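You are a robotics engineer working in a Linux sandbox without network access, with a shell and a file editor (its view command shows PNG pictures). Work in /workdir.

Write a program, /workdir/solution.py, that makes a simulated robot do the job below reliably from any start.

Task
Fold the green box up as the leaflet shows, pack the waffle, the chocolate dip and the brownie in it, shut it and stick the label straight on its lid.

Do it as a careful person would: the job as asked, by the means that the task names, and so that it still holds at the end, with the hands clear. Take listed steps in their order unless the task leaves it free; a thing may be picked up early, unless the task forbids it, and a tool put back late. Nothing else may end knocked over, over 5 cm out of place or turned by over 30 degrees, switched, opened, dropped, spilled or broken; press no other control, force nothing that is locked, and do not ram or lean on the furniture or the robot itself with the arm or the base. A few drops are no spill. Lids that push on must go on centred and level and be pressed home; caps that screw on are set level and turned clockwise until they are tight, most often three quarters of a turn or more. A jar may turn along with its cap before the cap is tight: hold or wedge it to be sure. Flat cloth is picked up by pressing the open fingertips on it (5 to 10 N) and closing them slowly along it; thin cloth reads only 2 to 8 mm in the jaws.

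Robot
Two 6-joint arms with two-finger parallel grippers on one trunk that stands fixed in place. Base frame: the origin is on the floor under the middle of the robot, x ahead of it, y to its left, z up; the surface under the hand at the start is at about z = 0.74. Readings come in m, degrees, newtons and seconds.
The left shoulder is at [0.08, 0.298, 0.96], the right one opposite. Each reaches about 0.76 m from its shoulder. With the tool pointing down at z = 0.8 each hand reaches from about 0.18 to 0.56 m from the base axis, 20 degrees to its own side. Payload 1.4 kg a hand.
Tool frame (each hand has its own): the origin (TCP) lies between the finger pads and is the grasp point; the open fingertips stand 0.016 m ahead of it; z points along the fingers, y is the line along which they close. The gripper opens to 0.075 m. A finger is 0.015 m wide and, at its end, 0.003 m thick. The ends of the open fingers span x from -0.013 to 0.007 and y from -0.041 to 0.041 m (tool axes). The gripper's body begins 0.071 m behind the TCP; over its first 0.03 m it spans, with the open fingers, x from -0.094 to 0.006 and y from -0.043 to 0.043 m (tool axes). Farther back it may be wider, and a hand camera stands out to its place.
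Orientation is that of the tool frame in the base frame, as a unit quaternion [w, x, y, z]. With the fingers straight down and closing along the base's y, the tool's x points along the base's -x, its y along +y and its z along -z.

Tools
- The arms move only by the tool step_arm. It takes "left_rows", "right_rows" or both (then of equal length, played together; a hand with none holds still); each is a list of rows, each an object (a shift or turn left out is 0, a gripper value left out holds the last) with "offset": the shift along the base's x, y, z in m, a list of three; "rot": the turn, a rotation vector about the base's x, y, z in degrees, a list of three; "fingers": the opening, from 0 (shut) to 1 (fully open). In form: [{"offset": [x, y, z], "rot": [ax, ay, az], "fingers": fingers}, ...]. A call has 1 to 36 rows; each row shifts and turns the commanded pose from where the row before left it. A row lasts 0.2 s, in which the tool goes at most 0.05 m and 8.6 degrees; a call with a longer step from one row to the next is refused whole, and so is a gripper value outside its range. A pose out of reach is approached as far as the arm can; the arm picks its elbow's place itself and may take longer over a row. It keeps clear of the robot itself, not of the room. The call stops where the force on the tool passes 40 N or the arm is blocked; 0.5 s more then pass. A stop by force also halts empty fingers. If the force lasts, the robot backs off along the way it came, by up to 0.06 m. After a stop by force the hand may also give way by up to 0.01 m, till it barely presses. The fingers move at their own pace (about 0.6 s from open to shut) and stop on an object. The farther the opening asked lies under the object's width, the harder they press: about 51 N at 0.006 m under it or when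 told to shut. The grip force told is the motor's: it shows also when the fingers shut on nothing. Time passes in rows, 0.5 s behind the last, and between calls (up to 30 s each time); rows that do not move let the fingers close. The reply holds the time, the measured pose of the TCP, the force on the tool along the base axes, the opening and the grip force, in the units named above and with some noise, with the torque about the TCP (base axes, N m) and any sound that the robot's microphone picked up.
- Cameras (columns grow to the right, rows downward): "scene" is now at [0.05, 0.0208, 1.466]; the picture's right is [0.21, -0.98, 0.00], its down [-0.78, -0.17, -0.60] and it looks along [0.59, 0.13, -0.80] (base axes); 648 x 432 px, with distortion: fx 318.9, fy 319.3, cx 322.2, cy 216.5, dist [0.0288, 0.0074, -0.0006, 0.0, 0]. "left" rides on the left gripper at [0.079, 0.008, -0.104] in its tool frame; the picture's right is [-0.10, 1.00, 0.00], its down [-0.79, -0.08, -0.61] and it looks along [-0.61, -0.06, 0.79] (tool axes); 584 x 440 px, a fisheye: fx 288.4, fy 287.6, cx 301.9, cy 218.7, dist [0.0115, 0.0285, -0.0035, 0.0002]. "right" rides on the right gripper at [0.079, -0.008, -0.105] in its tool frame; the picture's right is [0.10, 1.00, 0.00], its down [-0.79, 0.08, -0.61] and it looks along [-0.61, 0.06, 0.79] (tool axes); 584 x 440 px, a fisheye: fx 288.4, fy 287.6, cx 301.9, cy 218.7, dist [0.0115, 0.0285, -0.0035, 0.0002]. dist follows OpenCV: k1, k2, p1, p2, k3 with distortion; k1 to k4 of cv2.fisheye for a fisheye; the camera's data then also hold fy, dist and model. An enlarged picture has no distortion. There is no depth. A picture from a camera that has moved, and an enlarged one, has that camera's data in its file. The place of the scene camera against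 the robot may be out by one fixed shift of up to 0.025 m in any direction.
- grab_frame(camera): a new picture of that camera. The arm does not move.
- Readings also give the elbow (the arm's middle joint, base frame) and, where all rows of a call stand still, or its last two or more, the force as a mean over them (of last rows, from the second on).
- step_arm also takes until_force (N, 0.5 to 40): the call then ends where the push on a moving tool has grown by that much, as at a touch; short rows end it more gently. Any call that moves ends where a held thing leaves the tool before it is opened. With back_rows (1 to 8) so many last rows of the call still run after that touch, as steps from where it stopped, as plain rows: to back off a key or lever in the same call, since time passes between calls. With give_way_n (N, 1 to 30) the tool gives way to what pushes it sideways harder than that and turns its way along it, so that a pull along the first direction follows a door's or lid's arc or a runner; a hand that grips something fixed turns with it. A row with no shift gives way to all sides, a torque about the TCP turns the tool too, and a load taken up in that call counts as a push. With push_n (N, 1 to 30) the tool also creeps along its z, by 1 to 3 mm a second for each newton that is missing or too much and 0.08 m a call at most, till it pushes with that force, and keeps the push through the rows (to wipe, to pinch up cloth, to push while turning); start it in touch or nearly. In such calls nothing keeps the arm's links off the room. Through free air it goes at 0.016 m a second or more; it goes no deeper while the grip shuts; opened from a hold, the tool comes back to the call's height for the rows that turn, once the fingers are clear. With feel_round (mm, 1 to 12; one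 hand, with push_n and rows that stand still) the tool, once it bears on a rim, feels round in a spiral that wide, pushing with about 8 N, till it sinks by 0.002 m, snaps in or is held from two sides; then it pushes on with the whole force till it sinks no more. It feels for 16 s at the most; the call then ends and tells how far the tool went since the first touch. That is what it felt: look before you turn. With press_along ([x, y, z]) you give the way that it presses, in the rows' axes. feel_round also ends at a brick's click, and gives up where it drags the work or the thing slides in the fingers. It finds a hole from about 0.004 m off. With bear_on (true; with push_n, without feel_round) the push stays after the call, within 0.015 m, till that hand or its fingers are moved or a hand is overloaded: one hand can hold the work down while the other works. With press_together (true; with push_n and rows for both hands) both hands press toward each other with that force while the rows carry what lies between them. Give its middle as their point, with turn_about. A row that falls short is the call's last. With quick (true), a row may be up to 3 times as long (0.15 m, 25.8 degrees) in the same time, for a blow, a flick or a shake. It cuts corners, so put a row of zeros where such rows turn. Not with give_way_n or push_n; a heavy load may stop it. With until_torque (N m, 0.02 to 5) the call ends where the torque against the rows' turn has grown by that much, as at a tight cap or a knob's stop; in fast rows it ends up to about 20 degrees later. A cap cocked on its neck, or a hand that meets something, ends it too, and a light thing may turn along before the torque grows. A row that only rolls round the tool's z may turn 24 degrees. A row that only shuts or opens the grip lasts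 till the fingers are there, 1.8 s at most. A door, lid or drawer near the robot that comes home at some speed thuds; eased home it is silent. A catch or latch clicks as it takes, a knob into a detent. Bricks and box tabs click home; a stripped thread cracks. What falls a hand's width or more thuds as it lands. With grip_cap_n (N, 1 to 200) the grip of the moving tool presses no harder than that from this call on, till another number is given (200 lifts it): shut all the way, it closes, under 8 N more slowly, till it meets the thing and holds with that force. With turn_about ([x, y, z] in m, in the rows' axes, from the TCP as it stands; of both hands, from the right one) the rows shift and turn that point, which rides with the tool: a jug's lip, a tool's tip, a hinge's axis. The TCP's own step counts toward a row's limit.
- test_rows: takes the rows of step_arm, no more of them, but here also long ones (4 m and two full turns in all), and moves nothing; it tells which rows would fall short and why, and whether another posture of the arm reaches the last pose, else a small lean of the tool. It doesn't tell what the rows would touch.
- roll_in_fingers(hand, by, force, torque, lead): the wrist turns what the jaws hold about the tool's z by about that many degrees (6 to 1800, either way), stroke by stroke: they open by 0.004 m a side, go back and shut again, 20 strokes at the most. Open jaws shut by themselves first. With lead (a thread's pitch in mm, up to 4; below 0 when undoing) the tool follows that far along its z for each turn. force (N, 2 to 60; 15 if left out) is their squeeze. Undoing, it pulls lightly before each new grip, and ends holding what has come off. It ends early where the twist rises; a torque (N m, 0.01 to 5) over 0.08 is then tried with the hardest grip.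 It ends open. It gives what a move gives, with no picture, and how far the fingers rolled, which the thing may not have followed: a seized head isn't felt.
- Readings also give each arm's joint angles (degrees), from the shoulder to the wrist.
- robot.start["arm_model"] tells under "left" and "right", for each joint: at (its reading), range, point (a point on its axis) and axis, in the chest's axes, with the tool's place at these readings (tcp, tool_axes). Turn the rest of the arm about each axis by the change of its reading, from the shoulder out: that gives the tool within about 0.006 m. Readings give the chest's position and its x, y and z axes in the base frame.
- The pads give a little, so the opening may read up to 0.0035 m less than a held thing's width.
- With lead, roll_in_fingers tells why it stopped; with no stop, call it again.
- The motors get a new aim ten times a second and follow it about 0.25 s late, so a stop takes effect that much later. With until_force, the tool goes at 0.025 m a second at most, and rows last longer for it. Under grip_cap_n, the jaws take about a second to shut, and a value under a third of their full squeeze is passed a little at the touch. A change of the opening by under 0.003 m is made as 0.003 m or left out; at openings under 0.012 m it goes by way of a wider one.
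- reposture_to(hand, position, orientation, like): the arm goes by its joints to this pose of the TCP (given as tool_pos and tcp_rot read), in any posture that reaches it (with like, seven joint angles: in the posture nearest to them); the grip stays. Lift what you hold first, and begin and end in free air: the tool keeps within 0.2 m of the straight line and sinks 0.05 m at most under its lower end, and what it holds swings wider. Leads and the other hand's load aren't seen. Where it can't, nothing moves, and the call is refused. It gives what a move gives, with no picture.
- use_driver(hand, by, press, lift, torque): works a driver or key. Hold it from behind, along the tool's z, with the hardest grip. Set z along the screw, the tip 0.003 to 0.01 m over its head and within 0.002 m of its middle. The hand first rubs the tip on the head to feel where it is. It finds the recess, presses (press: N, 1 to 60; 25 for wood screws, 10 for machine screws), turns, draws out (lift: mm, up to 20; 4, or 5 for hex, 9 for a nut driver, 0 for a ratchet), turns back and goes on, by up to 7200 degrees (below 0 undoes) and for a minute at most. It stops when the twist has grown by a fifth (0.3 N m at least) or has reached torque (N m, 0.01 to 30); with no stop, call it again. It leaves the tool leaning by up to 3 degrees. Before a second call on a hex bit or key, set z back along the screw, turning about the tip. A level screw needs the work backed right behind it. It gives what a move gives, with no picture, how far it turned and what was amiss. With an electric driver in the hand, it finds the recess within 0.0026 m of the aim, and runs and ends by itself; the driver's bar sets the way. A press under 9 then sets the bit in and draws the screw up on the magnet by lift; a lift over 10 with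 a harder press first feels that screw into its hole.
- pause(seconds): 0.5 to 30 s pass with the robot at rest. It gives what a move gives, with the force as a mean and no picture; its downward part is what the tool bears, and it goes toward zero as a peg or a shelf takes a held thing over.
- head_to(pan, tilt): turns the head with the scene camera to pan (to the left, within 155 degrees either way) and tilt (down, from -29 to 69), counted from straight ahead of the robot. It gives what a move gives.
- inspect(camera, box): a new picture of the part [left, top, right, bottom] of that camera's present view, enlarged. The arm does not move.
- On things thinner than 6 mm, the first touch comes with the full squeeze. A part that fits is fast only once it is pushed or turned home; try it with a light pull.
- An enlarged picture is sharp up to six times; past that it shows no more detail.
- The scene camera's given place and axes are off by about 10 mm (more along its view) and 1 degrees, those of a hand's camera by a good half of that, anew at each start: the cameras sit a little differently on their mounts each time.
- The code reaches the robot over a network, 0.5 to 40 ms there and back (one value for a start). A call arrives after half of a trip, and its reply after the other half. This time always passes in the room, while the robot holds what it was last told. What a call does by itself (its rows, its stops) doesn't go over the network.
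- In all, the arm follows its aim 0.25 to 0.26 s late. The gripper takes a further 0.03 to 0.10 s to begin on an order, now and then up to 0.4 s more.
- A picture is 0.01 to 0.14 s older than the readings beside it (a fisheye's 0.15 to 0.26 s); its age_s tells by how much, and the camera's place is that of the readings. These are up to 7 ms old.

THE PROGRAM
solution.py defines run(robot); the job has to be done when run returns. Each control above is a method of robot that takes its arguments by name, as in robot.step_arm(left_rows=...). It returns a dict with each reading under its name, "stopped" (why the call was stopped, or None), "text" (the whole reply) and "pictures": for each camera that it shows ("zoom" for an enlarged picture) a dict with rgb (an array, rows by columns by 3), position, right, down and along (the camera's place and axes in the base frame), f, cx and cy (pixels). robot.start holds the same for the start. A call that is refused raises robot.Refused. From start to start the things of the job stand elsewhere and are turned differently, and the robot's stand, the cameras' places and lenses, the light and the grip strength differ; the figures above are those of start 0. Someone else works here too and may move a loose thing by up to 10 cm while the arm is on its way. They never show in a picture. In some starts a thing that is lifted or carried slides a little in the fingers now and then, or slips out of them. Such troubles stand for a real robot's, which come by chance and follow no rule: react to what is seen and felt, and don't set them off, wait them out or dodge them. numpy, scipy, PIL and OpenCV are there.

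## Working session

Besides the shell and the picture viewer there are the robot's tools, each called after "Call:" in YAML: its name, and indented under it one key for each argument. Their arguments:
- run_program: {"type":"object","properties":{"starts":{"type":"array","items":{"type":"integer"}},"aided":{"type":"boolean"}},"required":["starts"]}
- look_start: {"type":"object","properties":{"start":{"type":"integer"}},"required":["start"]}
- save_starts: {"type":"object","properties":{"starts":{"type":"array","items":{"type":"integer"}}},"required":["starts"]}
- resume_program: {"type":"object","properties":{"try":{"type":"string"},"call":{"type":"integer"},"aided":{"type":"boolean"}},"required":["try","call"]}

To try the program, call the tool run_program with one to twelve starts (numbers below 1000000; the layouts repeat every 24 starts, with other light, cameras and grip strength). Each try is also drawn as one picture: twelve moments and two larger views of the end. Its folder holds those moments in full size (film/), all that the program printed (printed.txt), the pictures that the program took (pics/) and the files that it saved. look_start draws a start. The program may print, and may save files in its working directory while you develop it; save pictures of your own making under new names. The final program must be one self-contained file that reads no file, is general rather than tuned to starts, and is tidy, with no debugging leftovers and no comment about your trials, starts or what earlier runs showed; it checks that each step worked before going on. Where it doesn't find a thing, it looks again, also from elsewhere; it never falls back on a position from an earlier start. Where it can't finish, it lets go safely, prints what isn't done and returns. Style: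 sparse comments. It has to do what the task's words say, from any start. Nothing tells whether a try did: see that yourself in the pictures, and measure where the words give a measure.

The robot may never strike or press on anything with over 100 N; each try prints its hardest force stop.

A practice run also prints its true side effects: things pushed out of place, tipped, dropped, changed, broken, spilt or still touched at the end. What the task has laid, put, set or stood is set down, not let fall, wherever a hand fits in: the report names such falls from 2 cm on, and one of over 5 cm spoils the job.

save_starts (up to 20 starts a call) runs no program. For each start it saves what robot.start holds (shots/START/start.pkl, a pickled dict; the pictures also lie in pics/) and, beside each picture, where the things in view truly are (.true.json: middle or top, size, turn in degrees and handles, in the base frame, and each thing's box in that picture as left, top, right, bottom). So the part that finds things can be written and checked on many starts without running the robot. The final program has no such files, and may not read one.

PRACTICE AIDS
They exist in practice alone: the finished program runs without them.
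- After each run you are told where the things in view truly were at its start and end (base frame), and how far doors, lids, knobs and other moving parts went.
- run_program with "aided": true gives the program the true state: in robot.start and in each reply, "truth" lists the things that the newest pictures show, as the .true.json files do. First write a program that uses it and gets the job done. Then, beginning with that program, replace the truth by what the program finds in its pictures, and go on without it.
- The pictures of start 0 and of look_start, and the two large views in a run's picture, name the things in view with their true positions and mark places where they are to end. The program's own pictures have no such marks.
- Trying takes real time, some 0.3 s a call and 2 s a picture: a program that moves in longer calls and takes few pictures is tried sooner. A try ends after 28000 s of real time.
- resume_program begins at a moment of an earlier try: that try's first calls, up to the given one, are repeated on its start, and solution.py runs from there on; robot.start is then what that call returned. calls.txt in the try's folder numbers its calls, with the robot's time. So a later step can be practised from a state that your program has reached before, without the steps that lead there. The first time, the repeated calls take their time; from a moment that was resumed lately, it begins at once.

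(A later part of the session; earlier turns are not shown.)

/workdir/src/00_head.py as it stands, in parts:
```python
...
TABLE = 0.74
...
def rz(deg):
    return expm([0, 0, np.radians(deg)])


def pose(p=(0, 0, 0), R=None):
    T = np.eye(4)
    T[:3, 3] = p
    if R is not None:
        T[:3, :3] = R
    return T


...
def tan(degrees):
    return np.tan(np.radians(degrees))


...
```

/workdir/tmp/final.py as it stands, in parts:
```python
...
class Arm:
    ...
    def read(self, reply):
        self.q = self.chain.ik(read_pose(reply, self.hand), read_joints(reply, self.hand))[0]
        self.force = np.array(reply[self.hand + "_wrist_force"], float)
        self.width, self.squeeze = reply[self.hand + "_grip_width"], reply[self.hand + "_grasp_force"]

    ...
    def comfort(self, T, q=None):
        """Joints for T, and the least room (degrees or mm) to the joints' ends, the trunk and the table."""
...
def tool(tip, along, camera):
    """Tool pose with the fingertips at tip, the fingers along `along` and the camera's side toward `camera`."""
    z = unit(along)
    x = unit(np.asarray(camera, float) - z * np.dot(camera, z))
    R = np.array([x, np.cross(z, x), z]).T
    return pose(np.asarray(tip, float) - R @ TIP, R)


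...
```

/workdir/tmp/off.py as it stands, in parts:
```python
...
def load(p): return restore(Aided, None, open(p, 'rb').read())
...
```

```bash
cd /workdir && awk -F'[][]' '$2>=476' runs/094_start183/log.txt | grep -v "look  \[" | cut -c1-200 | head -90; cat src/10_model.py | sed -n 1,75p
```

```text
[477] aim left [-1.2 -1.3 -2.5] 0.28
[478] CKPT turn_for_packing call 478
[478] == pack_food cpu 37
[479] top 0.00 w[803, 197, 749],79,t0 c[379, 448, 748],-86,t0 b[294, 381, 748],167,t0 l[388, -398, 815],-96,t0
[481] survey c[371, 444],-3 e6/-0 b[287, 378],167 e5/1 w[789, 202],82 e9/-3 l[387, -394],-97 e2/1 packed
[484] aim left [0.4 3.5 5.7] 1.05
[486] close waffle 0.48 [18.  4.  2.] -4.3
[488] TEXT left r1 the arm is stretched; 0.032 m and 0.0
[489] TEXT left r1 the arm is stretched; 0.028 m and 0.0
[490] TEXT left r1 the arm is stretched; 0.028 m and 0.0
[491] TEXT left r1 the arm is stretched; 0.026 m and 0.0
[492] TEXT left r1 the arm is stretched; 0.025 m and 0.0
[493] TEXT left r1 the arm is stretched; 0.022 m and 0.0
[494] TEXT left r1 the arm is stretched; 0.042 m and 0.0
[495] TEXT left r1 the arm is stretched; 0.036 m and 0.0
[496] TEXT left r1 the arm is stretched; 0.035 m and 0.0
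[499] survey c[371, 444],-3 e6/-0 b[287, 377],167 e5/0 w[791, 202],80 e7/-1 l[387, -394],-97 e2/1 packed
[502] aim left [-4.8 -1.8 -1.7] 1.0
[504] close waffle 0.21 [-8.  4. -0.] 4.7
[506] TEXT left r1 the arm is stretched; 0.028 m and 0.0
[507] TEXT left r1 the arm is stretched; 0.03 m and 0.0
[508] TEXT left r1 the arm is stretched; 0.027 m and 0.0
[509] TEXT left r1 the arm is stretched; 0.026 m and 0.0
[510] TEXT left r1 the arm is stretched; 0.024 m and 0.0
[511] TEXT left r1 the arm is stretched; 0.024 m and 0.0
[512] TEXT left r1 the arm is stretched; 0.021 m and 0.0
[513] TEXT left r1 the arm is stretched; 0.042 m and 0.0
[514] TEXT left r1 the arm is stretched; 0.036 m and 0.0
[517] survey c[371, 444],-3 e6/-0 b[287, 377],167 e5/0 w[791, 202],80 e7/-1 l[387, -394],-97 e2/1 packed
[520] aim left [-6.3 -3.8 -7.5] 1.76
[522] close waffle 0.20 [-17.   6.   1.] 4.0
[524] TEXT left r1 the arm is stretched; 0.032 m and 0.0
[525] TEXT left r1 the arm is stretched; 0.031 m and 0.0
[526] TEXT left r1 the arm is stretched; 0.029 m and 0.0
[527] TEXT left r1 the arm is stretched; 0.027 m and 0.0
[528] TEXT left r1 the arm is stretched; 0.026 m and 0.0
[529] TEXT left r1 the arm is stretched; 0.023 m and 0.0
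[530] TEXT left r1 the arm is stretched; 0.021 m and 0.0
[531] TEXT left r1 the arm is stretched; 0.042 m and 0.0
[532] TEXT left r1 the arm is stretched; 0.036 m and 0.0
[535] survey c[371, 444],-3 e6/-0 b[287, 377],167 e5/0 w[790, 201],80 e8/-0 l[387, -394],-97 e2/1 packed
[538] aim left [-4.7 -2.6 -0.7] 1.2
[540] close waffle 0.20 [-22.   4.   2.] -1.4
[542] TEXT left r1 the arm is stretched; 0.035 m and 0.0
[543] TEXT left r1 the arm is stretched; 0.029 m and 0.0
[544] TEXT left r1 the arm is stretched; 0.029 m and 0.0
[545] TEXT left r1 the arm is stretched; 0.026 m and 0.0
[546] TEXT left r1 the arm is stretched; 0.025 m and 0.0
[547] TEXT left r1 the arm is stretched; 0.024 m and 0.0
[548] TEXT left r1 the arm is stretched; 0.021 m and 0.0
[549] TEXT left r1 the arm is stretched; 0.043 m and 0.0
[550] TEXT left r1 the arm is stretched; 0.033 m and 0.0
[553] survey c[371, 444],-3 e6/-0 b[287, 377],167 e5/0 w[791, 202],80 e7/-1 l[387, -394],-97 e2/1 packed
[556] aim left [-5.1 -3.1 -7.8] 1.62
[558] close waffle 0.52 [-7.  1.  1.] 2.4
[567] touch w[803, 197, 748],79,t0 c[379, 448, 748],-86,t0 b[294, 381, 748],167,t0 l[388, -398, 815],-96,t0 l tip [-16.6 350.   24. ] err [-0.8 -2.   1. ] F [1. 1. 4.] g45.8 w0
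[569] pulled w[803, 197, 749],79,t0 c[379, 448, 748],-86,t0 b[294, 381, 748],167,t0 l[388, -398, 815],-96,t0 l tip [-271.4  120.1   10.3] err [ -7.  -20.6 -14.1] F [ 1.  2. -2.] g46.2 w0
[573] survey c[371, 444],-3 e6/-0 b[287, 377],167 e5/0 w[792, 203],81 e6/-2 l[387, -394],-97 e2/1 packed
[574] trying a place is out of the left arm's reach
[583] survey c[371, 444],-3 e6/-0 b[287, 378],167 e5/0 w[792, 203],81 e6/-2 l[387, -394],-97 e2/1 packed
[586] aim left [ 1.2 -4.6 10.4] 1.03
[586] trying a place is out of the left arm's reach
[595] survey c[371, 444],-3 e6/-0 b[287, 378],167 e5/0 w[792, 203],81 e6/-2 l[387, -394],-97 e2/1 packed
[596] trying a place is out of the left arm's reach
[605] survey c[371, 444],-3 e6/-0 b[287, 378],167 e5/1 w[792, 203],81 e6/-2 l[387, -394],-96 e2/1 packed
[608] aim left [ -1.9   4.2 -12.2] 1.58
[608] trying a place is out of the left arm's reach
[617] survey c[371, 444],-3 e6/-0 b[287, 378],167 e5/0 w[792, 203],81 e6/-2 l[387, -394],-97 e2/1 packed
[620] aim left [-4.3 -0.6 -4.5] 0.26
[620] trying a place is out of the left arm's reach
[629] aim left [ 5.  -1.6 12.3] 0.89
[631] survey c[371, 444],-3 e6/-0 b[287, 378],167 e5/0 w[792, 203],81 e6/-2 l[387, -394],-96 e2/1 packed
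[631] TROUBLE the waffle is not in the box ['persist', 'pack_food']
[637] top 0.00 w[803, 197, 749],79,t0 c[379, 448, 748],-86,t0 b[294, 381, 748],167,t0 l[388, -398, 815],-96,t0
[639] survey c[371, 444],-3 e6/-0 b[287, 378],167 e5/1 w[792, 203],81 e6/-2 l[387, -393],-97 e3/1 packed
[642] aim left [-1.2  3.9 -4.4] 0.56
[644] close waffle 0.45 [ 2. -2. -1.] -1.1
[650] touch w[804, 197, 748],79,t0 c[379, 448, 748],-86,t0 b[294, 381, 748],167,t0 l[388, -398, 815],-96,t0 l tip [-14.4 352.4  24.2] err [-1.  -1.9  1.2] F [-1. -1.  4.] g45.6 w0
[652] pulled w[804, 197, 749],79,t0 c[379, 448, 748],-86,t0 b[294, 381, 748],167,t0 l[388, -398, 815],-96,t0 l tip [-263.2  129.2   10.2] err [ -3.  -17.3 -14.1] F [ 1.  3. -2.] g46.0 w0
[656] survey c[371, 444],-3 e6/-0 b[287, 378],167 e5/0 w[792, 203],81 e7/-2 l[387, -394],-97 e2/1 packed
[657] trying a place is out of the left arm's reach
[666] survey c[371, 444],-3 e6/-0 b[287, 377],167 e5/1 w[792, 202],81 e7/-2 l[387, -394],-96 e2/1 packed
[669] aim left [ 3.3 -2.3 11.2] 1.01
[669] trying a place is out of the left arm's reach
[678] survey c[371, 444],-3 e6/-0 b[287, 378],167 e5/1 w[792, 202],81 e7/-2 l[387, -394],-96 e2/1 packed
[681] aim left [ -5.   -2.9 -20.4] 2.0
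[681] trying a place is out of the left arm's reach
[690] aim left [ 1.6 -1.7 13.2] 1.14
[692] survey c[371, 444],-3 e6/-0 b[287, 378],167 e5/1 w[792, 203],81 e7/-2 l[387, -394],-96 e2/1 packed
[695] aim left [ -2.1   4.1 -12.9] 0.84
# ---------------------------------------------------------------- the box
# Box frame: origin in the middle of its floor, x to its right, y toward the lid, z up.

def mirrored(points, sx=1, sy=1):
    return [(sx * x, sy * y) for x, y in points][::sx * sy]


def box_panels():
    """name: (parent, point on the crease, axis of folding, outline), in mm on the flat blank."""
    ear = [(100, 65), (152.5, 65), (156.3, 68.8), (156.3, 110.7), (131, 125), (100, 127)]
    wing = [(92.2, 132.7), (101.5, 133.7), (110.5, 137.5), (120.3, 144.3), (131.5, 155.5), (143, 171),
            (150.3, 182.5), (150.3, 221.5), (92.2, 242.5)]
    corner = [(87, 249.1), (87, 289), (85, 297.5), (79.5, 305.5), (73.5, 309.2), (65, 311)]
    notch = [(-11, -129.3), (-9.5, -123.6), (-5.5, -119.6), (0, -118.1), (5.5, -119.6), (9.5, -123.6), (11, -129.3)]

    def rect(x0, x1, y0, y1):
        return [(x0, y0), (x1, y0), (x1, y1), (x0, y1)]

    panels = {
        "floor": (None, (0, 0), (1, 0), rect(-103.3, 103.3, -61.6, 61.6)),
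        "front": ("floor", (0, -61.6), (-1, 0), [(-100, -129.3)] + notch + [(100, -129.3), (100, -61.6), (-100, -61.6)]),
        "back": ("floor", (0, 61.6), (1, 0), rect(-100, 100, 61.6, 129.7)),
        "lid": ("back", (0, 129.7), (1, 0), rect(-92.2, 92.2, 129.7, 249.1)),
        "tuck": ("lid", (0, 249.1), (1, 0), corner + mirrored(corner, -1)),
    }
    for s, side in ((-1, "L"), (1, "R")):
        axis = (0, -s)
        panels["fear" + side] = ("front", (100 * s, 0), axis, mirrored(ear, s, -1))
        panels["bear" + side] = ("back", (100 * s, 0), axis, mirrored(ear, s))
        panels["wing" + side] = ("lid", (92.2 * s, 0), axis, mirrored(wing, s))
        panels["outer" + side] = ("floor", (103.3 * s, 0), axis, mirrored(rect(103.3, 171.3, -62.7, 62.7), s))
        panels["top" + side] = ("outer" + side, (171.3 * s, 0), axis, mirrored(rect(171.3, 178.1, -58.2, 58.2), s))
        panels["inner" + side] = ("top" + side, (178.1 * s, 0), axis,
                                  mirrored([(178.1, -58.2), (242.5, -55.5), (242.5, 55.5), (178.1, 58.2)], s))
    return {name: (parent, np.array([*point, 0]) / 1000, np.array([*axis, 0.0]),
                   np.array([(x, y, 0) for x, y in outline]) / 1000)
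            for name, (parent, point, axis, outline) in panels.items()}


PANELS = box_panels()
CREASES = [name for name in PANELS if name != "floor"]
CARD = 0.0016


def panel_poses(T, angles):
    """With its back wall half raised, the box may have rocked back till the lid lies on the table."""
    poses = {}
    if angles.get("rocked"):
        T = T @ hinge(*PANELS["back"][1:3], -np.radians(angles["back"]))
    for name, (parent, point, axis, _) in PANELS.items():
        poses[name] = T if parent is None else poses[parent] @ hinge(point, axis, np.radians(angles.get(name, 0.0)))
    return poses


def inside(outline, P):
    x, y = P[:, 0, None], P[:, 1, None]
    a, b = outline, np.roll(outline, -1, 0)
    dy = np.where(b[:, 1] == a[:, 1], 1e-12, b[:, 1] - a[:, 1])
    crossing = ((a[:, 1] > y) != (b[:, 1] > y)) & (x < a[:, 0] + (y - a[:, 1]) * (b[:, 0] - a[:, 0]) / dy)
    return crossing.sum(1) % 2 == 1


def edge_samples(step=0.005):
    """Points along every panel's outline: place, direction, panel, and whether it is a cut edge."""
    points, tangents, owners = [], [], []
    for k, (_, _, _, outline) in enumerate(PANELS.values()):
        for a, b in zip(outline, np.roll(outline, -1, 0)):
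            n = int(round(np.linalg.norm(b - a) / step))
            for i in range(n):
                points.append(a + (b - a) * (i + 0.5) / n)
                tangents.append(unit(b - a))
                owners.append(k)
    points, tangents = np.array(points), np.array(tangents)
    outward = np.cross(tangents, [0, 0, 1.0])
    cut = ~np.any([inside(p[3], points + 0.001 * outward) for p in PANELS.values()], 0)
```

```bash
cd /workdir; cat exp/dev.py | head -80
```

```text
Run 092 (FINAL stripped, unaided, 168-179): 11/12; 178 label not stuck (layout 10)
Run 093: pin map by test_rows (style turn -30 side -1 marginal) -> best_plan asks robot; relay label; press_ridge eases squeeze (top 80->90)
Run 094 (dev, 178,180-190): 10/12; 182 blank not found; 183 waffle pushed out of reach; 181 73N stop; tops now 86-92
import pickle, base64, os, traceback, time, zlib
np.set_printoptions(linewidth=200, suppress=True, precision=1)
LOG = open('log.txt', 'w')
def note(*a):
    print('[%d]' % Dev.n, *[np.round(x, 2) if isinstance(x, (float, np.floating, np.ndarray)) else x for x in a], file=LOG, flush=True)
def moved(r):
    new={t['name'].replace('green box ', ''): t for t in r.get('truth',[])}
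    return ' '.join('%s=%.0f'%(SHORT[k],t['now']) for k,t in new.items() if k in SHORT and k in Dev.truth and abs(t['now']-Dev.truth[k]['now'])>0.7)
class Dev:
    n = 0
    moves = []
    job = None
    truth = {}
    known = {}
    def __init__(self, robot): self.r = robot; self.start = robot.start; self.Refused = robot.Refused
    def __getattr__(self, name):
        def call(**k):
            Dev.n += 1
            r = getattr(self.r, name)(**k)
            Dev.last = r['text']
            if r.get('stopped'): note('STOPPED', r['stopped'])
            extra = [l for l in r['text'].splitlines() if not l.startswith(('t:', 'left_', 'right_', 'chest', 'head pan', 'left joints', 'right joints', 'stops so far', 'stopped in'))]
            if name == 'step_arm' and extra: note('TEXT', *[re.sub(r' hand out of reach.*?\(row (\d+): (the arm would )?', r' r\1 ', e).replace(' degrees)', '').replace('short by ', '') for e in extra])
            if name == 'step_arm' and Dev.job is not None:
                for a in Dev.job.arms:
                    if a.hand + '_rows' in k: Dev.moves.append((a.hand, a.told.copy(), read_pose(r, a.hand), read_joints(r, a.hand), r[a.hand + '_wrist_force'], r[a.hand + '_ft_torque'], a.aim.copy(), a.way.copy(), Dev.n, a.goal.copy(), a.strain.copy(), r[a.hand + '_grip_width'], moved(r) + ' oF%.0f' % np.linalg.norm(r[Dev.job.other(a).hand + '_wrist_force'])))
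            if 'truth' in r: Dev.truth = {t['name'].replace('green box ', ''): t for t in r['truth']}; Dev.known.update({k: dict(t, call=Dev.n) for k, t in Dev.truth.items()})
            return r
        return call
def ckpt(job, name):
    r = job.robot; job.robot = None; job.reply = None
    w = job.wide; keep = {k: w.__dict__.pop(k) for k in ('rgb', 'light', 'green', 'greenness', 'warmth', 'yellowness') if k in w.__dict__}
    d = dict(job.__dict__); d['arms'] = [dict(a.__dict__, chain=a.chain.__dict__) for a in job.arms]; d.pop('left'); d.pop('right'); d['wide'] = dict(w.__dict__)
    pickle.dump((Dev.n, d), open('ck_%s.pkl' % name, 'wb')); job.robot = r; w.__dict__.update(keep)
    note('CKPT', name, 'call', Dev.n)
def restore(cls, robot, blob):
    Dev.n, d = pickle.loads(blob)
    job = cls.__new__(cls); job.__dict__.update(d); job.robot = robot; job.clicks = 0
    def mk(c, dd):
        o = c.__new__(c); o.__dict__.update(dd); return o
    job.arms = [mk(Arm, dict(dict(load=np.zeros(3), strain=np.zeros(6), contact=TIP, cargo=np.zeros((0, 3))), **dict(a, chain=mk(Chain, a['chain'])))) for a in d['arms']]; job.left, job.right = job.arms; job.wide = mk(View, d['wide'])
    return job
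SHORT = {'front wall': 'F', 'back wall': 'B', 'lid': 'lid', 'tuck flap': 'tuck'}
for s_ in ('left', 'right'):
    for a_, b_ in (('front ear', 'fe'), ('back ear', 'be'), ('outer wall', 'o'), ('wall top', 't'), ('inner wall', 'i'), ('lid wing', 'w')): SHORT[s_ + ' ' + a_] = b_ + s_[0].upper()
SHOW = []
def truth_line():
    t = Dev.truth
    if 'green box' not in t: return ''
    b = t['green box']
    return 'box %s %.0f tilt %s | ' % (b['centre'], b['yaw'], b['tilt']) + ' '.join('%s=%.0f' % (SHORT[k], t[k]['now']) for k in SHORT if k in t and abs(t[k]['now'])>0.5 and (SHORT[k] in SHOW or not SHOW))
def arm_line(job, arms=None):
    return ' '.join('%s tip %s err %s F %s g%.1f w%.0f' % (a.hand[0], np.round(apply(inv(job.B) @ a.T, TIP) * 1000, 1), np.round(job.B[:3, :3].T @ (apply(a.T, TIP) - apply(a.goal, TIP)) * 1000, 1), np.round(job.B[:3, :3].T @ a.force), a.squeeze, a.width * 1000) for a in (job.arms if arms is None else arms))
SNAPS = []
def snap(job, name, pts=None, cam=None, arms=None):
    if cam: v = job.hand_view(cam)
    else: v = job.zoom(apply(job.B, (np.array([[-200, -130, 0], [200, -130, 0], [-200, 150, 150], [200, 150, 150]]) if pts is None else np.array(pts)) / 1000))
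    im = cv2.resize(v.rgb[:, :, ::-1], (648, 436)); im = (255 * (im / 255.) ** 0.7).astype(np.uint8)
    cv2.putText(im, name, (5, 20), 0, 0.7, (0, 255, 255), 2); SNAPS.append(im)
    note(name, truth_line(), arm_line(job, arms))
    return v
def sheet():
    for k in range(0, len(SNAPS), 9):
        ims = SNAPS[k:k + 9]; ims = ims + [np.zeros_like(ims[0])] * (-len(ims) % 3)
        g = np.vstack([np.hstack(ims[i:i + 3]) for i in range(0, len(ims), 3)])
        cv2.imwrite('sheet%d.jpg' % (k // 9), cv2.resize(g, None, fx=0.8, fy=0.8, interpolation=cv2.INTER_AREA))
def run(robot):
    robot = Dev(robot); cls = globals().get('Aided', Job)
    try:
        job = restore(cls, robot, zlib.decompress(base64.b64decode(CK))) if 'CK' in globals() else cls(robot)
        Dev.job = job
        experiment(job)
    except Exception:
        note(traceback.format_exc())
    try: ckpt(job, 'end')
    except Exception: pass
    sheet(); pickle.dump(Dev.moves, open('moves.pkl', 'wb'))
def closeup(job, arm, name, point, half=22):
    v = View(job.robot.start['pictures'][arm.hand]) if False else None
    if not hasattr(job, 'fish'):
```

```bash
cd /workdir && cat tmp/mv.py; cat tmp/off.py; OMP_NUM_THREADS=1 python3 - <<'E'
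import pickle,numpy as np
np.set_printoptions(linewidth=200,suppress=True,precision=1)
M=pickle.load(open('runs/094_start183/moves.pkl','rb'))
for m in M:
    if 120<m[8]<136 or 553<m[8]<571:
        print(m[8],m[0][0],'told',m[1][:3,3]*1000,'read',m[2][:3,3]*1000,'q',np.degrees(m[3]),'aim',np.degrees(m[6])[1:4],'F',m[4])
E
grep -n "stretched" -r runs/094_start183/calls.txt | head -2; sed -n 120,128p runs/094_start183/calls.txt | cut -c1-250
```

```text
exec(open('/workdir/tmp/off.py').read())
run,a,b=sys.argv[1],int(sys.argv[2]),int(sys.argv[3]); d=glob.glob('runs/%s*'%run)[0]
j=load(d+'/ck_end.pkl'); M=pickle.load(open(d+'/moves.pkl','rb'))
vs=sorted(glob.glob(d+'/v*.pkl')); v=[f for f in vs if int(os.path.basename(f)[1:4])<=a]; B=pickle.load(open(v[-1],'rb'))['B'] if v else j.B
for m in M:
    if len(m)>8 and a<=m[8]<=b:
        arm=j.left if m[0]=='left' else j.right; arm.way=m[7]; arm.strain=m[10]
        q=arm.chain.ik(m[2],m[3])[0]; T=inv(B)@arm.true_pose(q); G=inv(B)@m[9]
        tips=[apply(T,TIP+[0,s*m[11]/2,0])*1000 for s in (-1,1)]
        print(m[8],m[0][0],'tips',*np.round(tips,1)[:1+(m[11]>0.01)],'lag',np.round((apply(G,TIP)-apply(T,TIP))*1000,1),'F',np.round(B[:3,:3].T@m[4]),'q',np.round(np.degrees(q)).astype(int),m[12])
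# offline helpers: exec(open('tmp/off.py').read())
import glob, pickle, os, sys
os.chdir('/workdir/tmp')
for f in sorted(glob.glob('/workdir/src/*.py')) + ['/workdir/exp/dev.py', '/workdir/exp/aid.py']: exec(open(f).read())
os.chdir('/workdir')
def load(p): return restore(Aided, None, open(p, 'rb').read())
def boxpts(x0, x1, y0, y1, z0, z1, d=8):
    g = np.stack(np.meshgrid(*[np.linspace(a, b, max(2, int((b - a) / d) + 1)) for a, b in ((x0, x1), (y0, y1), (z0, z1))]), -1).reshape(-1, 3)
    return g[np.any((g == g.min(0)) | (g == g.max(0)), 1)]
def hand_parts(h):
    parts = {}
    for s, n in ((-1, 'f-'), (1, 'f+')):
        P = []
        for z in np.arange(16, -72, -3.0):
            b = 16 - z; x0 = -1 - b * 0.9; t = 3 + 0.25 * b
            for x in np.linspace(x0, 7, int((7 - x0) / 4) + 2):
                P += [(x, s * h, z), (x, s * min(h + t, max(43, h + 3.5)), z)]
        parts[n] = np.array(P)
    parts['body'] = np.r_[boxpts(-94, 6, -43, 43, -101, -71), boxpts(-78, -8, -35, 35, -200, -101)]
    parts['cam'] = np.r_[boxpts(66, 94, -22, 22, -120, -92, 6), np.linspace([0, 0, -135], [75, 0, -112], 14)]
    return {k: v / 1000 for k, v in parts.items()}
def seg_dist(P, a, b):
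    t = np.clip((P - a) @ (b - a) / max((b - a) @ (b - a), 1e-12), 0, 1); return np.linalg.norm(P - a - t[:, None] * (b - a), axis=1)
def panel_dist(P, T, outline):
    Q = apply(inv(T), P); z = np.abs(Q[:, 2] + CARD / 2)
    e = np.min([seg_dist(Q[:, :2], a[:2], b[:2]) for a, b in zip(outline, np.roll(outline, -1, 0))], 0)
    return np.hypot(z, np.where(inside(outline, Q), 0, e)) - CARD / 2
def clearance(T, h, B, angles, limit=12, skip=()):
    out = []; poses = panel_poses(B, angles)
    for n, P in hand_parts(h).items():
        P = apply(T, P); d = (P[:, 2].min() - TABLE) * 1000
        if d < limit: out.append('%s/table %.0f' % (n, d))
        for k, (_, _, _, o) in PANELS.items():
            if k in skip or apply(poses[k], o)[:, 2].max() < TABLE + 0.004: continue
            d = panel_dist(P, poses[k], o).min() * 1000
            if d < limit: out.append('%s/%s %.0f' % (n, k, d))
    return ', '.join(out)
def reach(arm, T, q=None):
    q, miss = arm.solve(T, arm.aim if q is None else q)
    m = np.degrees(np.minimum(q - arm.chain.low, arm.chain.high - q))
    return q, ('OK ' if miss < 0.001 else 'MISS%.0f ' % (miss * 1000)) + 'j%d:%.0f' % (m[3:].argmin() + 4, m[3:].min())
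def draw(B, angles, hands, size=300, scale=0.75, centre=(0, 20, 90)):
    ims = []
    for ax in (np.array([[1, 0, 0], [0, 0, -1]]), np.array([[0, 1, 0], [0, 0, -1]]), np.array([[1, 0, 0], [0, -1, 0]])):
        im = np.full((size, int(size * 1.4), 3), 255, np.uint8)
        px = lambda P: np.round((apply(inv(B), P) * 1000 - centre) @ ax.T * scale + [size * 0.7, size / 2]).astype(np.int32)
        for k, T in panel_poses(B, angles).items(): cv2.polylines(im, [px(apply(T, PANELS[k][3]))], True, (0, 140, 0))
        for c, (T, h) in zip(((200, 0, 0), (0, 0, 200)), hands):
            for n, P in hand_parts(h).items(): cv2.polylines(im, [cv2.convexHull(px(apply(T, P)))], True, c)
        ims.append(im)
    return np.hstack(ims)
HP=np.array([(0,0,0),(3,38,12),(3,-38,12),(-45,0,-86),(-85,35,-86),(-85,-35,-86),(0,35,-86),(0,-35,-86),(79,0,-104),(-44,0,-140),(40,0,-120)])/1000
GRP=np.array([0,1,1,2,3,3,4,4,5,6,7,8,9,10])
def spheres(arm,q):
    T,P,A=arm.chain.frames(q); return np.r_[apply(T,HP),P[[3,4]],[(P[3]*3+P[2])/4]]
def body_gap(arm,q):
    S=spheres(arm,q)*1000; r=np.array([-58,-54,1,-31,-33,-39,-35,-53,-25,-19,-5])[GRP]
    f=lambda dx,dz: np.where((dx>0)|(dz>0),np.hypot(np.maximum(dx,0),np.maximum(dz,0)),np.maximum(dx,dz))
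    return (np.minimum(f(S[:,0]-224,S[:,2]-911),f(np.hypot(S[:,0]-65,np.abs(S[:,1])-300)-118,S[:,2]-1064))-r).min()
def arms_gap(L,ql,R,qr):
    r=np.array([17,5,15,16,8,14,31,10,34,46,51])[GRP]
    return (np.linalg.norm(spheres(L,ql)[:,None]-spheres(R,qr)[None],axis=-1)*1000-r[:,None]-r[None]).min()
def reach(arm, T, q=None):
    q, miss = arm.solve(T, arm.aim if q is None else q)
    m = np.degrees(np.minimum(q - arm.chain.low, arm.chain.high - q)); b = body_gap(arm, q)
    return q, ('OK ' if miss < 0.001 else 'MISS%.0f ' % (miss * 1000)) + 'j%d:%.0f' % (m[1:].argmin() + 2, m[1:].min()) + (' BODY%.0f' % b if b < 40 else '')
def overhang(T,h,P,normal):
    "how far the finger (z<65) sticks out along `normal` (box frame) beyond its tip"
    Q=apply(inv(P)@T,np.r_[hand_parts(h)['f-'],hand_parts(h)['f+']])*1000; d=Q@normal
    return d[(Q[:,2]>45)&(Q[:,2]<63)].max()-d[Q[:,2]<Q[:,2].min()+6].max()
121 l told [241.4 475.2 990.5] read [725.4 189.2 842. ] q [ 9.  74.7 27.5 30.1 88.3  0.7] aim [74.9 28.  30.2] F [-4.5, 0.7, 0.5]
122 l told [721.3 189.4 826.7] read [715.6 192.1 790.7] q [ 8.9 78.9 28.4 29.1 88.5  1.3] aim [77.9 27.  29.1] F [4.3, -0.2, -0.5]
124 l told [722.2 191.4 803.2] read [712.6 196.5 821.7] q [ 8.6 78.7 21.2 37.5 88.6  1.2] aim [81.2 12.3 42.9] F [-1.7, -0.4, -1.3]
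125 l told [712.7 198.9 831.5] read [713.5 195.2 838.3] q [ 8.7 78.9 17.5 40.3 88.6  1.2] aim [81.2 12.3 42.9] F [-2.0, 0.0, 0.2]
126 l told [713.3 198.9 834.5] read [707.8 194.2 829. ] q [ 8.8 80.9 14.5 43.1 88.5  1.2] aim [81.2 12.3 42.9] F [-0.7, -0.2, -0.6]
127 l told [714.  198.9 837.9] read [710.8 193.7 836.7] q [ 8.8 80.6 14.  42.9 88.5  1.2] aim [81.2 12.3 42.9] F [0.1, -0.9, -1.9]
128 l told [715.2 198.9 843.6] read [706.7 194.3 828. ] q [ 8.8 81.5 13.4 43.9 88.5  1.2] aim [81.2 12.3 42.9] F [0.4, -0.4, -2.1]
129 l told [715.3 198.9 844.4] read [706.5 195.  828.9] q [ 8.8 81.4 13.3 44.2 88.5  1.2] aim [81.2 12.3 42.9] F [0.4, -0.5, -1.7]
130 l told [715.8 198.9 846.8] read [707.7 194.9 841.9] q [ 8.8 80.3 13.1 44.7 88.5  1.2] aim [81.2 12.3 42.9] F [-0.3, -0.2, -2.1]
131 l told [717.4 198.9 854.9] read [707.2 194.9 841. ] q [ 8.7 80.  13.7 44.5 88.5  1.2] aim [81.2 12.3 42.9] F [-0.7, -1.4, -2.0]
132 l told [718.  198.9 858. ] read [707.8 195.1 846.8] q [ 8.7 79.8 13.1 44.9 88.5  1.2] aim [81.2 12.3 42.9] F [-0.6, -0.1, -1.6]
133 l told [718.5 198.9 860.5] read [707.5 195.5 848.1] q [ 8.7 79.7 13.  45.2 88.5  1.2] aim [81.2 12.3 42.9] F [-0.9, -0.2, -2.0]
554 l told [245.1 474.9 991.2] read [768.2 165.7 830.7] q [10.2 76.7 37.   2.7 88.2  1. ] aim [81.4 28.   4.1] F [-7.3, 2.5, 0.8]
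555 l told [783.1 162.3 832.5] read [765.7 164.7 804.3] q [10.4 80.2 34.6  3.4 88.6  1.5] aim [81.4 28.   4.1] F [-0.9, 0.0, 0.4]
556 l told [769.7 165.8 797.9] read [786.6 164.3 857.7] q [ 9.9 79.7 28.9  2.6 87.1  0.3] aim [81.4 28.   4.1] F [-0.9, 0.3, -2.6]
557 l told [788.1 166.2 871.6] read [779.2 167.7 822.7] q [10.1 83.6 25.5  6.5 89.1  1.5] aim [90.1 14.  11.5] F [-6.5, 0.7, 1.3]
559 l told [782.7 168.3 808.1] read [780.7 165.1 804. ] q [10.3 87.6 21.7  6.  89.3  1.6] aim [92.1 13.9 11.2] F [-5.1, 0.8, 0.4]
560 l told [777.4 164.3 785.7] read [777.1 166.4 792.8] q [10.2 87.9 22.7  6.  88.8  1.6] aim [92.1 13.9 11.2] F [-3.6, 0.5, 0.4]
561 l told [774.  167.2 773.8] read [773.  166.3 784.3] q [10.1 88.4 22.6  7.1 88.2  1.6] aim [92.1 13.9 11.2] F [3.4, -1.1, 0.0]
562 l told [769.3 168.7 767.8] read [773.6 167.9 784.8] q [10.2 88.4 22.6  7.  88.9  1.7] aim [92.1 13.9 11.2] F [1.5, 0.3, 0.0]
563 l told [770.2 173.2 767.7] read [773.9 168.5 784.9] q [10.1 88.4 22.6  6.9 88.9  1.7] aim [92.1 13.9 11.2] F [0.0, -0.1, 0.5]
564 l told [770.4 174.3 767.7] read [773.8 167.8 784.4] q [10.1 88.3 22.7  6.8 88.5  1.7] aim [92.1 13.9 11.2] F [1.1, -1.6, -0.3]
565 l told [769.6 170.4 767.8] read [774.  167.5 784.7] q [10.1 88.4 22.7  6.7 88.4  1.7] aim [92.1 13.9 11.2] F [-1.7, -0.2, 1.6]
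566 l told [769.6 170.4 767.8] read [774.  168.2 784.6] q [10.  88.4 22.7  6.7 88.6  1.7] aim [92.1 13.9 11.2] F [-1.7, -0.2, 1.1]
567 l told [770.5 174.6 767.7] read [774.6 167.5 780. ] q [10.1 88.5 23.8  4.9 88.8  1.7] aim [93.  14.  10.1] F [1.3, -0.1, 3.9]
568 l told [752.5 177.  724. ] read [739.3 179.5 763.8] q [ 9.4 79.9 38.5  8.4 87.4  0.8] aim [79.9 36.3  7.7] F [6.0, -1.8, -0.7]
569 l told [734.1 190.8 755.7] read [471.6 316.7 762.3] q [ -7.4  32.5 138.1 -39.4  75.   -9.2] aim [ 33.2 136.9 -44.4] F [2.2, -0.5, -2.1]
570 l told [473.8 320.1 763.5] read [476.5 316.5 824.3] q [ -7.   19.4 136.9 -26.5  75.6  -9.2] aim [ 20.9 137.1 -27.2] F [1.0, 0.1, -1.2]
120 154.3 s grab_frame
121 161.4 s step_arm
122 163.2 s step_arm
123 163.2 s grab_frame
124 164.5 s step_arm
125 165.3 s step_arm
126 166.0 s step_arm
127 166.7 s step_arm
128 167.4 s step_arm
```

```bash
cd /workdir && cat exp/eye.py; cat exp/only.py; ls runs/094_start183 | head -60
```

```text
STEPS='get_bearings survey choose_place arrange fold_left fold_right lock_sides turn_for_packing pack_food fold_wings shut_lid stick_label'.split()
TALL=[[-200,-160,0],[200,-160,0],[-190,130,260],[190,130,260]]
def things_line():
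    return ' '.join('%s%s,%.0f,t%s'%(k[0],np.round(np.array(t['centre'])*1000).astype(int).tolist(),t['yaw'],t['tilt']) for k,t in Dev.truth.items() if k in ('waffle','brownie','chocolate dip','label'))
def record(j,view,tag,**more):
    Dev.k=getattr(Dev,'k',0)+1
    d=dict(tag=tag,rgb=cv2.imencode('.png',view.rgb)[1],view={k:getattr(view,k) for k in ('T','f','c','model','dist','size')},B=j.B,angles=dict(j.angles),truth=Dev.truth,known=dict(Dev.known),call=Dev.n,toff=getattr(j,'toff',np.eye(4)),arms=[(a.T,a.width,a.chain.frames(a.q)[1]) for a in j.arms],before=(j.B,dict(j.angles)),locked=set(j.locked),**more)
    pickle.dump(d,open('v%03d_%03d.pkl'%(Dev.n,Dev.k),'wb'))
def mmxy(F): return np.round(F[:2,3]*1000).astype(int).tolist()
class Aided(Job):
    def trace(j,tag='',arm=None):
        note(tag,things_line() if tag.split(' ')[0] in 'gripped set touch pulled over laid off pinned'.split() or tag=='pushed' else truth_line(),arm_line(j,[arm]) if arm else '')
    def trace_route(j,arm,n,spare,rooms):
        if n or spare<0: note('route',arm.hand,'via',n,'spare %.0f'%(spare*1000),'least %.0f'%(rooms.min()*1000))
    def mark(j,name): ckpt(j,name)
    def trace_sight(j,view,groups,B,A,there,missing):
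        err=''
        if 'green box' in Dev.truth:
            if not hasattr(j,'toff'): j.toff=j.B@inv(true_B()); note('toff',j.toff[:3,3]*1000,'%.1f'%wrap(yaw_of(j.B)-yaw_of(true_B())))
            Bt=j.toff@true_B(); e=np.r_[(B[:2,3]-Bt[:2,3])*1000,wrap(yaw_of(B)-yaw_of(Bt))]
            if np.abs(e).max()>2.2: err='ERR%s'%np.round(e).astype(int).tolist()
        T={n:Dev.truth[k]['now'] for k,n in NAMES.items() if k in Dev.truth}; S={n:SHORT[k] for k,n in NAMES.items()}
        shown=['%s=%.0f'%(S[n],A[n])+('/%.0f'%T[n] if n in T and (abs(T[n]-A[n])>3 or n in ' '.join(groups)) else '')+'!'*int(n in T and abs(T[n]-A[n])>9) for n in CREASES if n not in j.locked and (abs(A[n])>2 or abs(T.get(n,0))>9)]
        note('look',','.join(groups),mmxy(B),'%.0f'%yaw_of(B),err,*shown,'ROCKED'*bool(A.get('rocked')),'%.0f/%.0f'%(there,missing),'' if there>40+1.5*missing else 'BAD')
        record(j,view,'look',groups=groups,after=(B,A))
    def off(j,k,F):
        if k not in Dev.truth or not hasattr(j,'toff'): return ''
        t=Dev.truth[k]; G=j.toff@pose(t['centre'],rz(t['yaw']))
        return 'e%.0f/%.0f'%(1000*np.linalg.norm(G[:2,3]-F[:2,3]),wrap(2*(yaw_of(G)-yaw_of(F)))/2*(k[0]!='c'))
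    def trace_survey(j,view,label):
        note('survey',*['%s%s,%.0f %s'%(k[0],mmxy(F),yaw_of(F),j.off(k,F)) for k,F in {**j.food,**({} if label is None else {'label':label})}.items()],'packed',*[n[0] for n in j.packed])
        record(j,view,'survey')
    def trace_close(j,view,name,step,F):
        G=j.label if name=='label' else j.as_reached(name,j.food[name])
        note('close',name,'%.2f'%step,np.round((F[:3,3]-G[:3,3])*1000),'%.1f'%wrap(yaw_of(F)-yaw_of(G))); record(j,view,'close '+name,guess=G)
    def trace_top(j,view,x):
        note('top %.2f'%x,things_line()); record(j,view,'top')
def experiment(j):
    j.attempt=0
    try:
        for name in STEPS[STEPS.index(globals().get('FROM','get_bearings')):STEPS.index(globals().get('TO','stick_label'))+1]:
            note('==',name,'cpu %.0f'%time.process_time()); j.persist(getattr(j,name)); ckpt(j,name)
        note('DONE')
    except Trouble as e: note('GAVE UP',e)
    if j.B is not None: snap(j,'end',TALL,arms=[]); note('things',things_line())
FROM='shut_lid';TO='shut_lid'
calls.txt
ck_arrange.pkl
ck_choose_place.pkl
ck_end.pkl
ck_fold_left.pkl
ck_fold_right.pkl
ck_free.pkl
ck_get_bearings.pkl
ck_lock_sides.pkl
ck_right.pkl
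ck_survey.pkl
ck_turn_for_packing.pkl
ck_wall20.pkl
film
film.png
log.txt
moves.pkl
pics
printed.txt
sheet0.jpg
solution.py
v043_001.pkl
v044_002.pkl
v045_003.pkl
v048_004.pkl
v066_005.pkl
v067_006.pkl
v080_007.pkl
v081_008.pkl
v092_009.pkl
v093_010.pkl
v096_011.pkl
v119_012.pkl
v120_013.pkl
v123_014.pkl
v135_015.pkl
v136_016.pkl
v141_017.pkl
v153_018.pkl
v154_019.pkl
v162_020.pkl
v181_021.pkl
v193_022.pkl
v205_023.pkl
v217_024.pkl
v222_025.pkl
v239_026.pkl
v251_027.pkl
v265_028.pkl
v282_029.pkl
v289_030.pkl
v303_031.pkl
v315_032.pkl
v329_033.pkl
v340_034.pkl
v348_035.pkl
v358_036.pkl
v379_037.pkl
v381_038.pkl
v411_039.pkl
```

```bash
cd /workdir && cat > tmp/far.py <<'E'
exec(open('/workdir/tmp/off.py').read())
j=load('runs/094_start183/ck_arrange.pkl'); arm=j.left
print(np.degrees(arm.chain.low),np.degrees(arm.chain.high))
out=np.array([1,-0.14,0]); out/=np.linalg.norm(out)
sh=np.r_[arm.chain.points[0,:2],TABLE+0.018]
for roll in (0,45,-45,70,90,-90,110,-110):
    row=[]
    for lean in (20,30,40,46,50,54,58,62,66,70):
        best=0
        for r in np.arange(0.55,0.85,0.005):
            T=tool(sh+r*out,out*tan(lean)-[0,0,1],-out)@pose(R=rz(roll))
            if arm.comfort(T)[1]>2: best=(sh+r*out)[0]
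        row.append('%d:%.0f'%(lean,best*1000))
    print(roll,*row)
E
OMP_NUM_THREADS=1 python3 tmp/far.py; python3 tmp/show.py tmp/out.jpg 3 094_start183:123 094_start183:558 094_start183:573 2>&1 | tail -3; cat tmp/show.py
```

```text
[-148.  -88.    2.  -88.    2. -118.] [173. 118. 175.  88. 178. 118.]
0 20:630 30:674 40:714 46:738 50:753 54:763 58:0 62:0 66:0 70:0
45 20:639 30:684 40:724 46:748 50:758 54:773 58:783 62:0 66:0 70:0
-45 20:639 30:684 40:724 46:743 50:758 54:773 58:783 62:0 66:0 70:0
70 20:654 30:699 40:738 46:758 50:768 54:778 58:788 62:0 66:0 70:0
90 20:669 30:709 40:748 46:768 50:778 54:788 58:798 62:0 66:0 70:0
-90 20:669 30:709 40:748 46:768 50:778 54:788 58:793 62:0 66:0 70:0
110 20:684 30:724 40:758 46:778 50:788 54:793 58:0 62:0 66:0 70:0
-110 20:684 30:724 40:758 46:778 50:788 54:793 58:0 62:0 66:0 70:0
import sys,glob,pickle,cv2,numpy as np
# show.py out cols RUN:call ...
ims=[]
for a in sys.argv[3:]:
    r,c=a.split(':')
    for f in sorted(glob.glob('/workdir/runs/%s*/v%03d_*.pkl'%(r,int(c))))[:1]:
        d=pickle.load(open(f,'rb')); im=cv2.imdecode(d['rgb'],1)[:,:,::-1]; im=(255*(im/255.)**0.75).astype(np.uint8)
        s=min(760/im.shape[1],560/im.shape[0]); im=cv2.resize(im,None,fx=s,fy=s,interpolation=cv2.INTER_AREA); c_=np.zeros((560,760,3),np.uint8); c_[:im.shape[0],:im.shape[1]]=im[:560,:760]
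        cv2.putText(c_,a+' '+d['tag'],(5,20),0,0.6,(0,255,255),2); ims.append(c_)
n=int(sys.argv[2]); ims+=[ims[0]*0]*(-len(ims)%n)
cv2.imwrite('/workdir/tmp/'+sys.argv[1],np.vstack([np.hstack(ims[i:i+n]) for i in range(0,len(ims),n)]))
```

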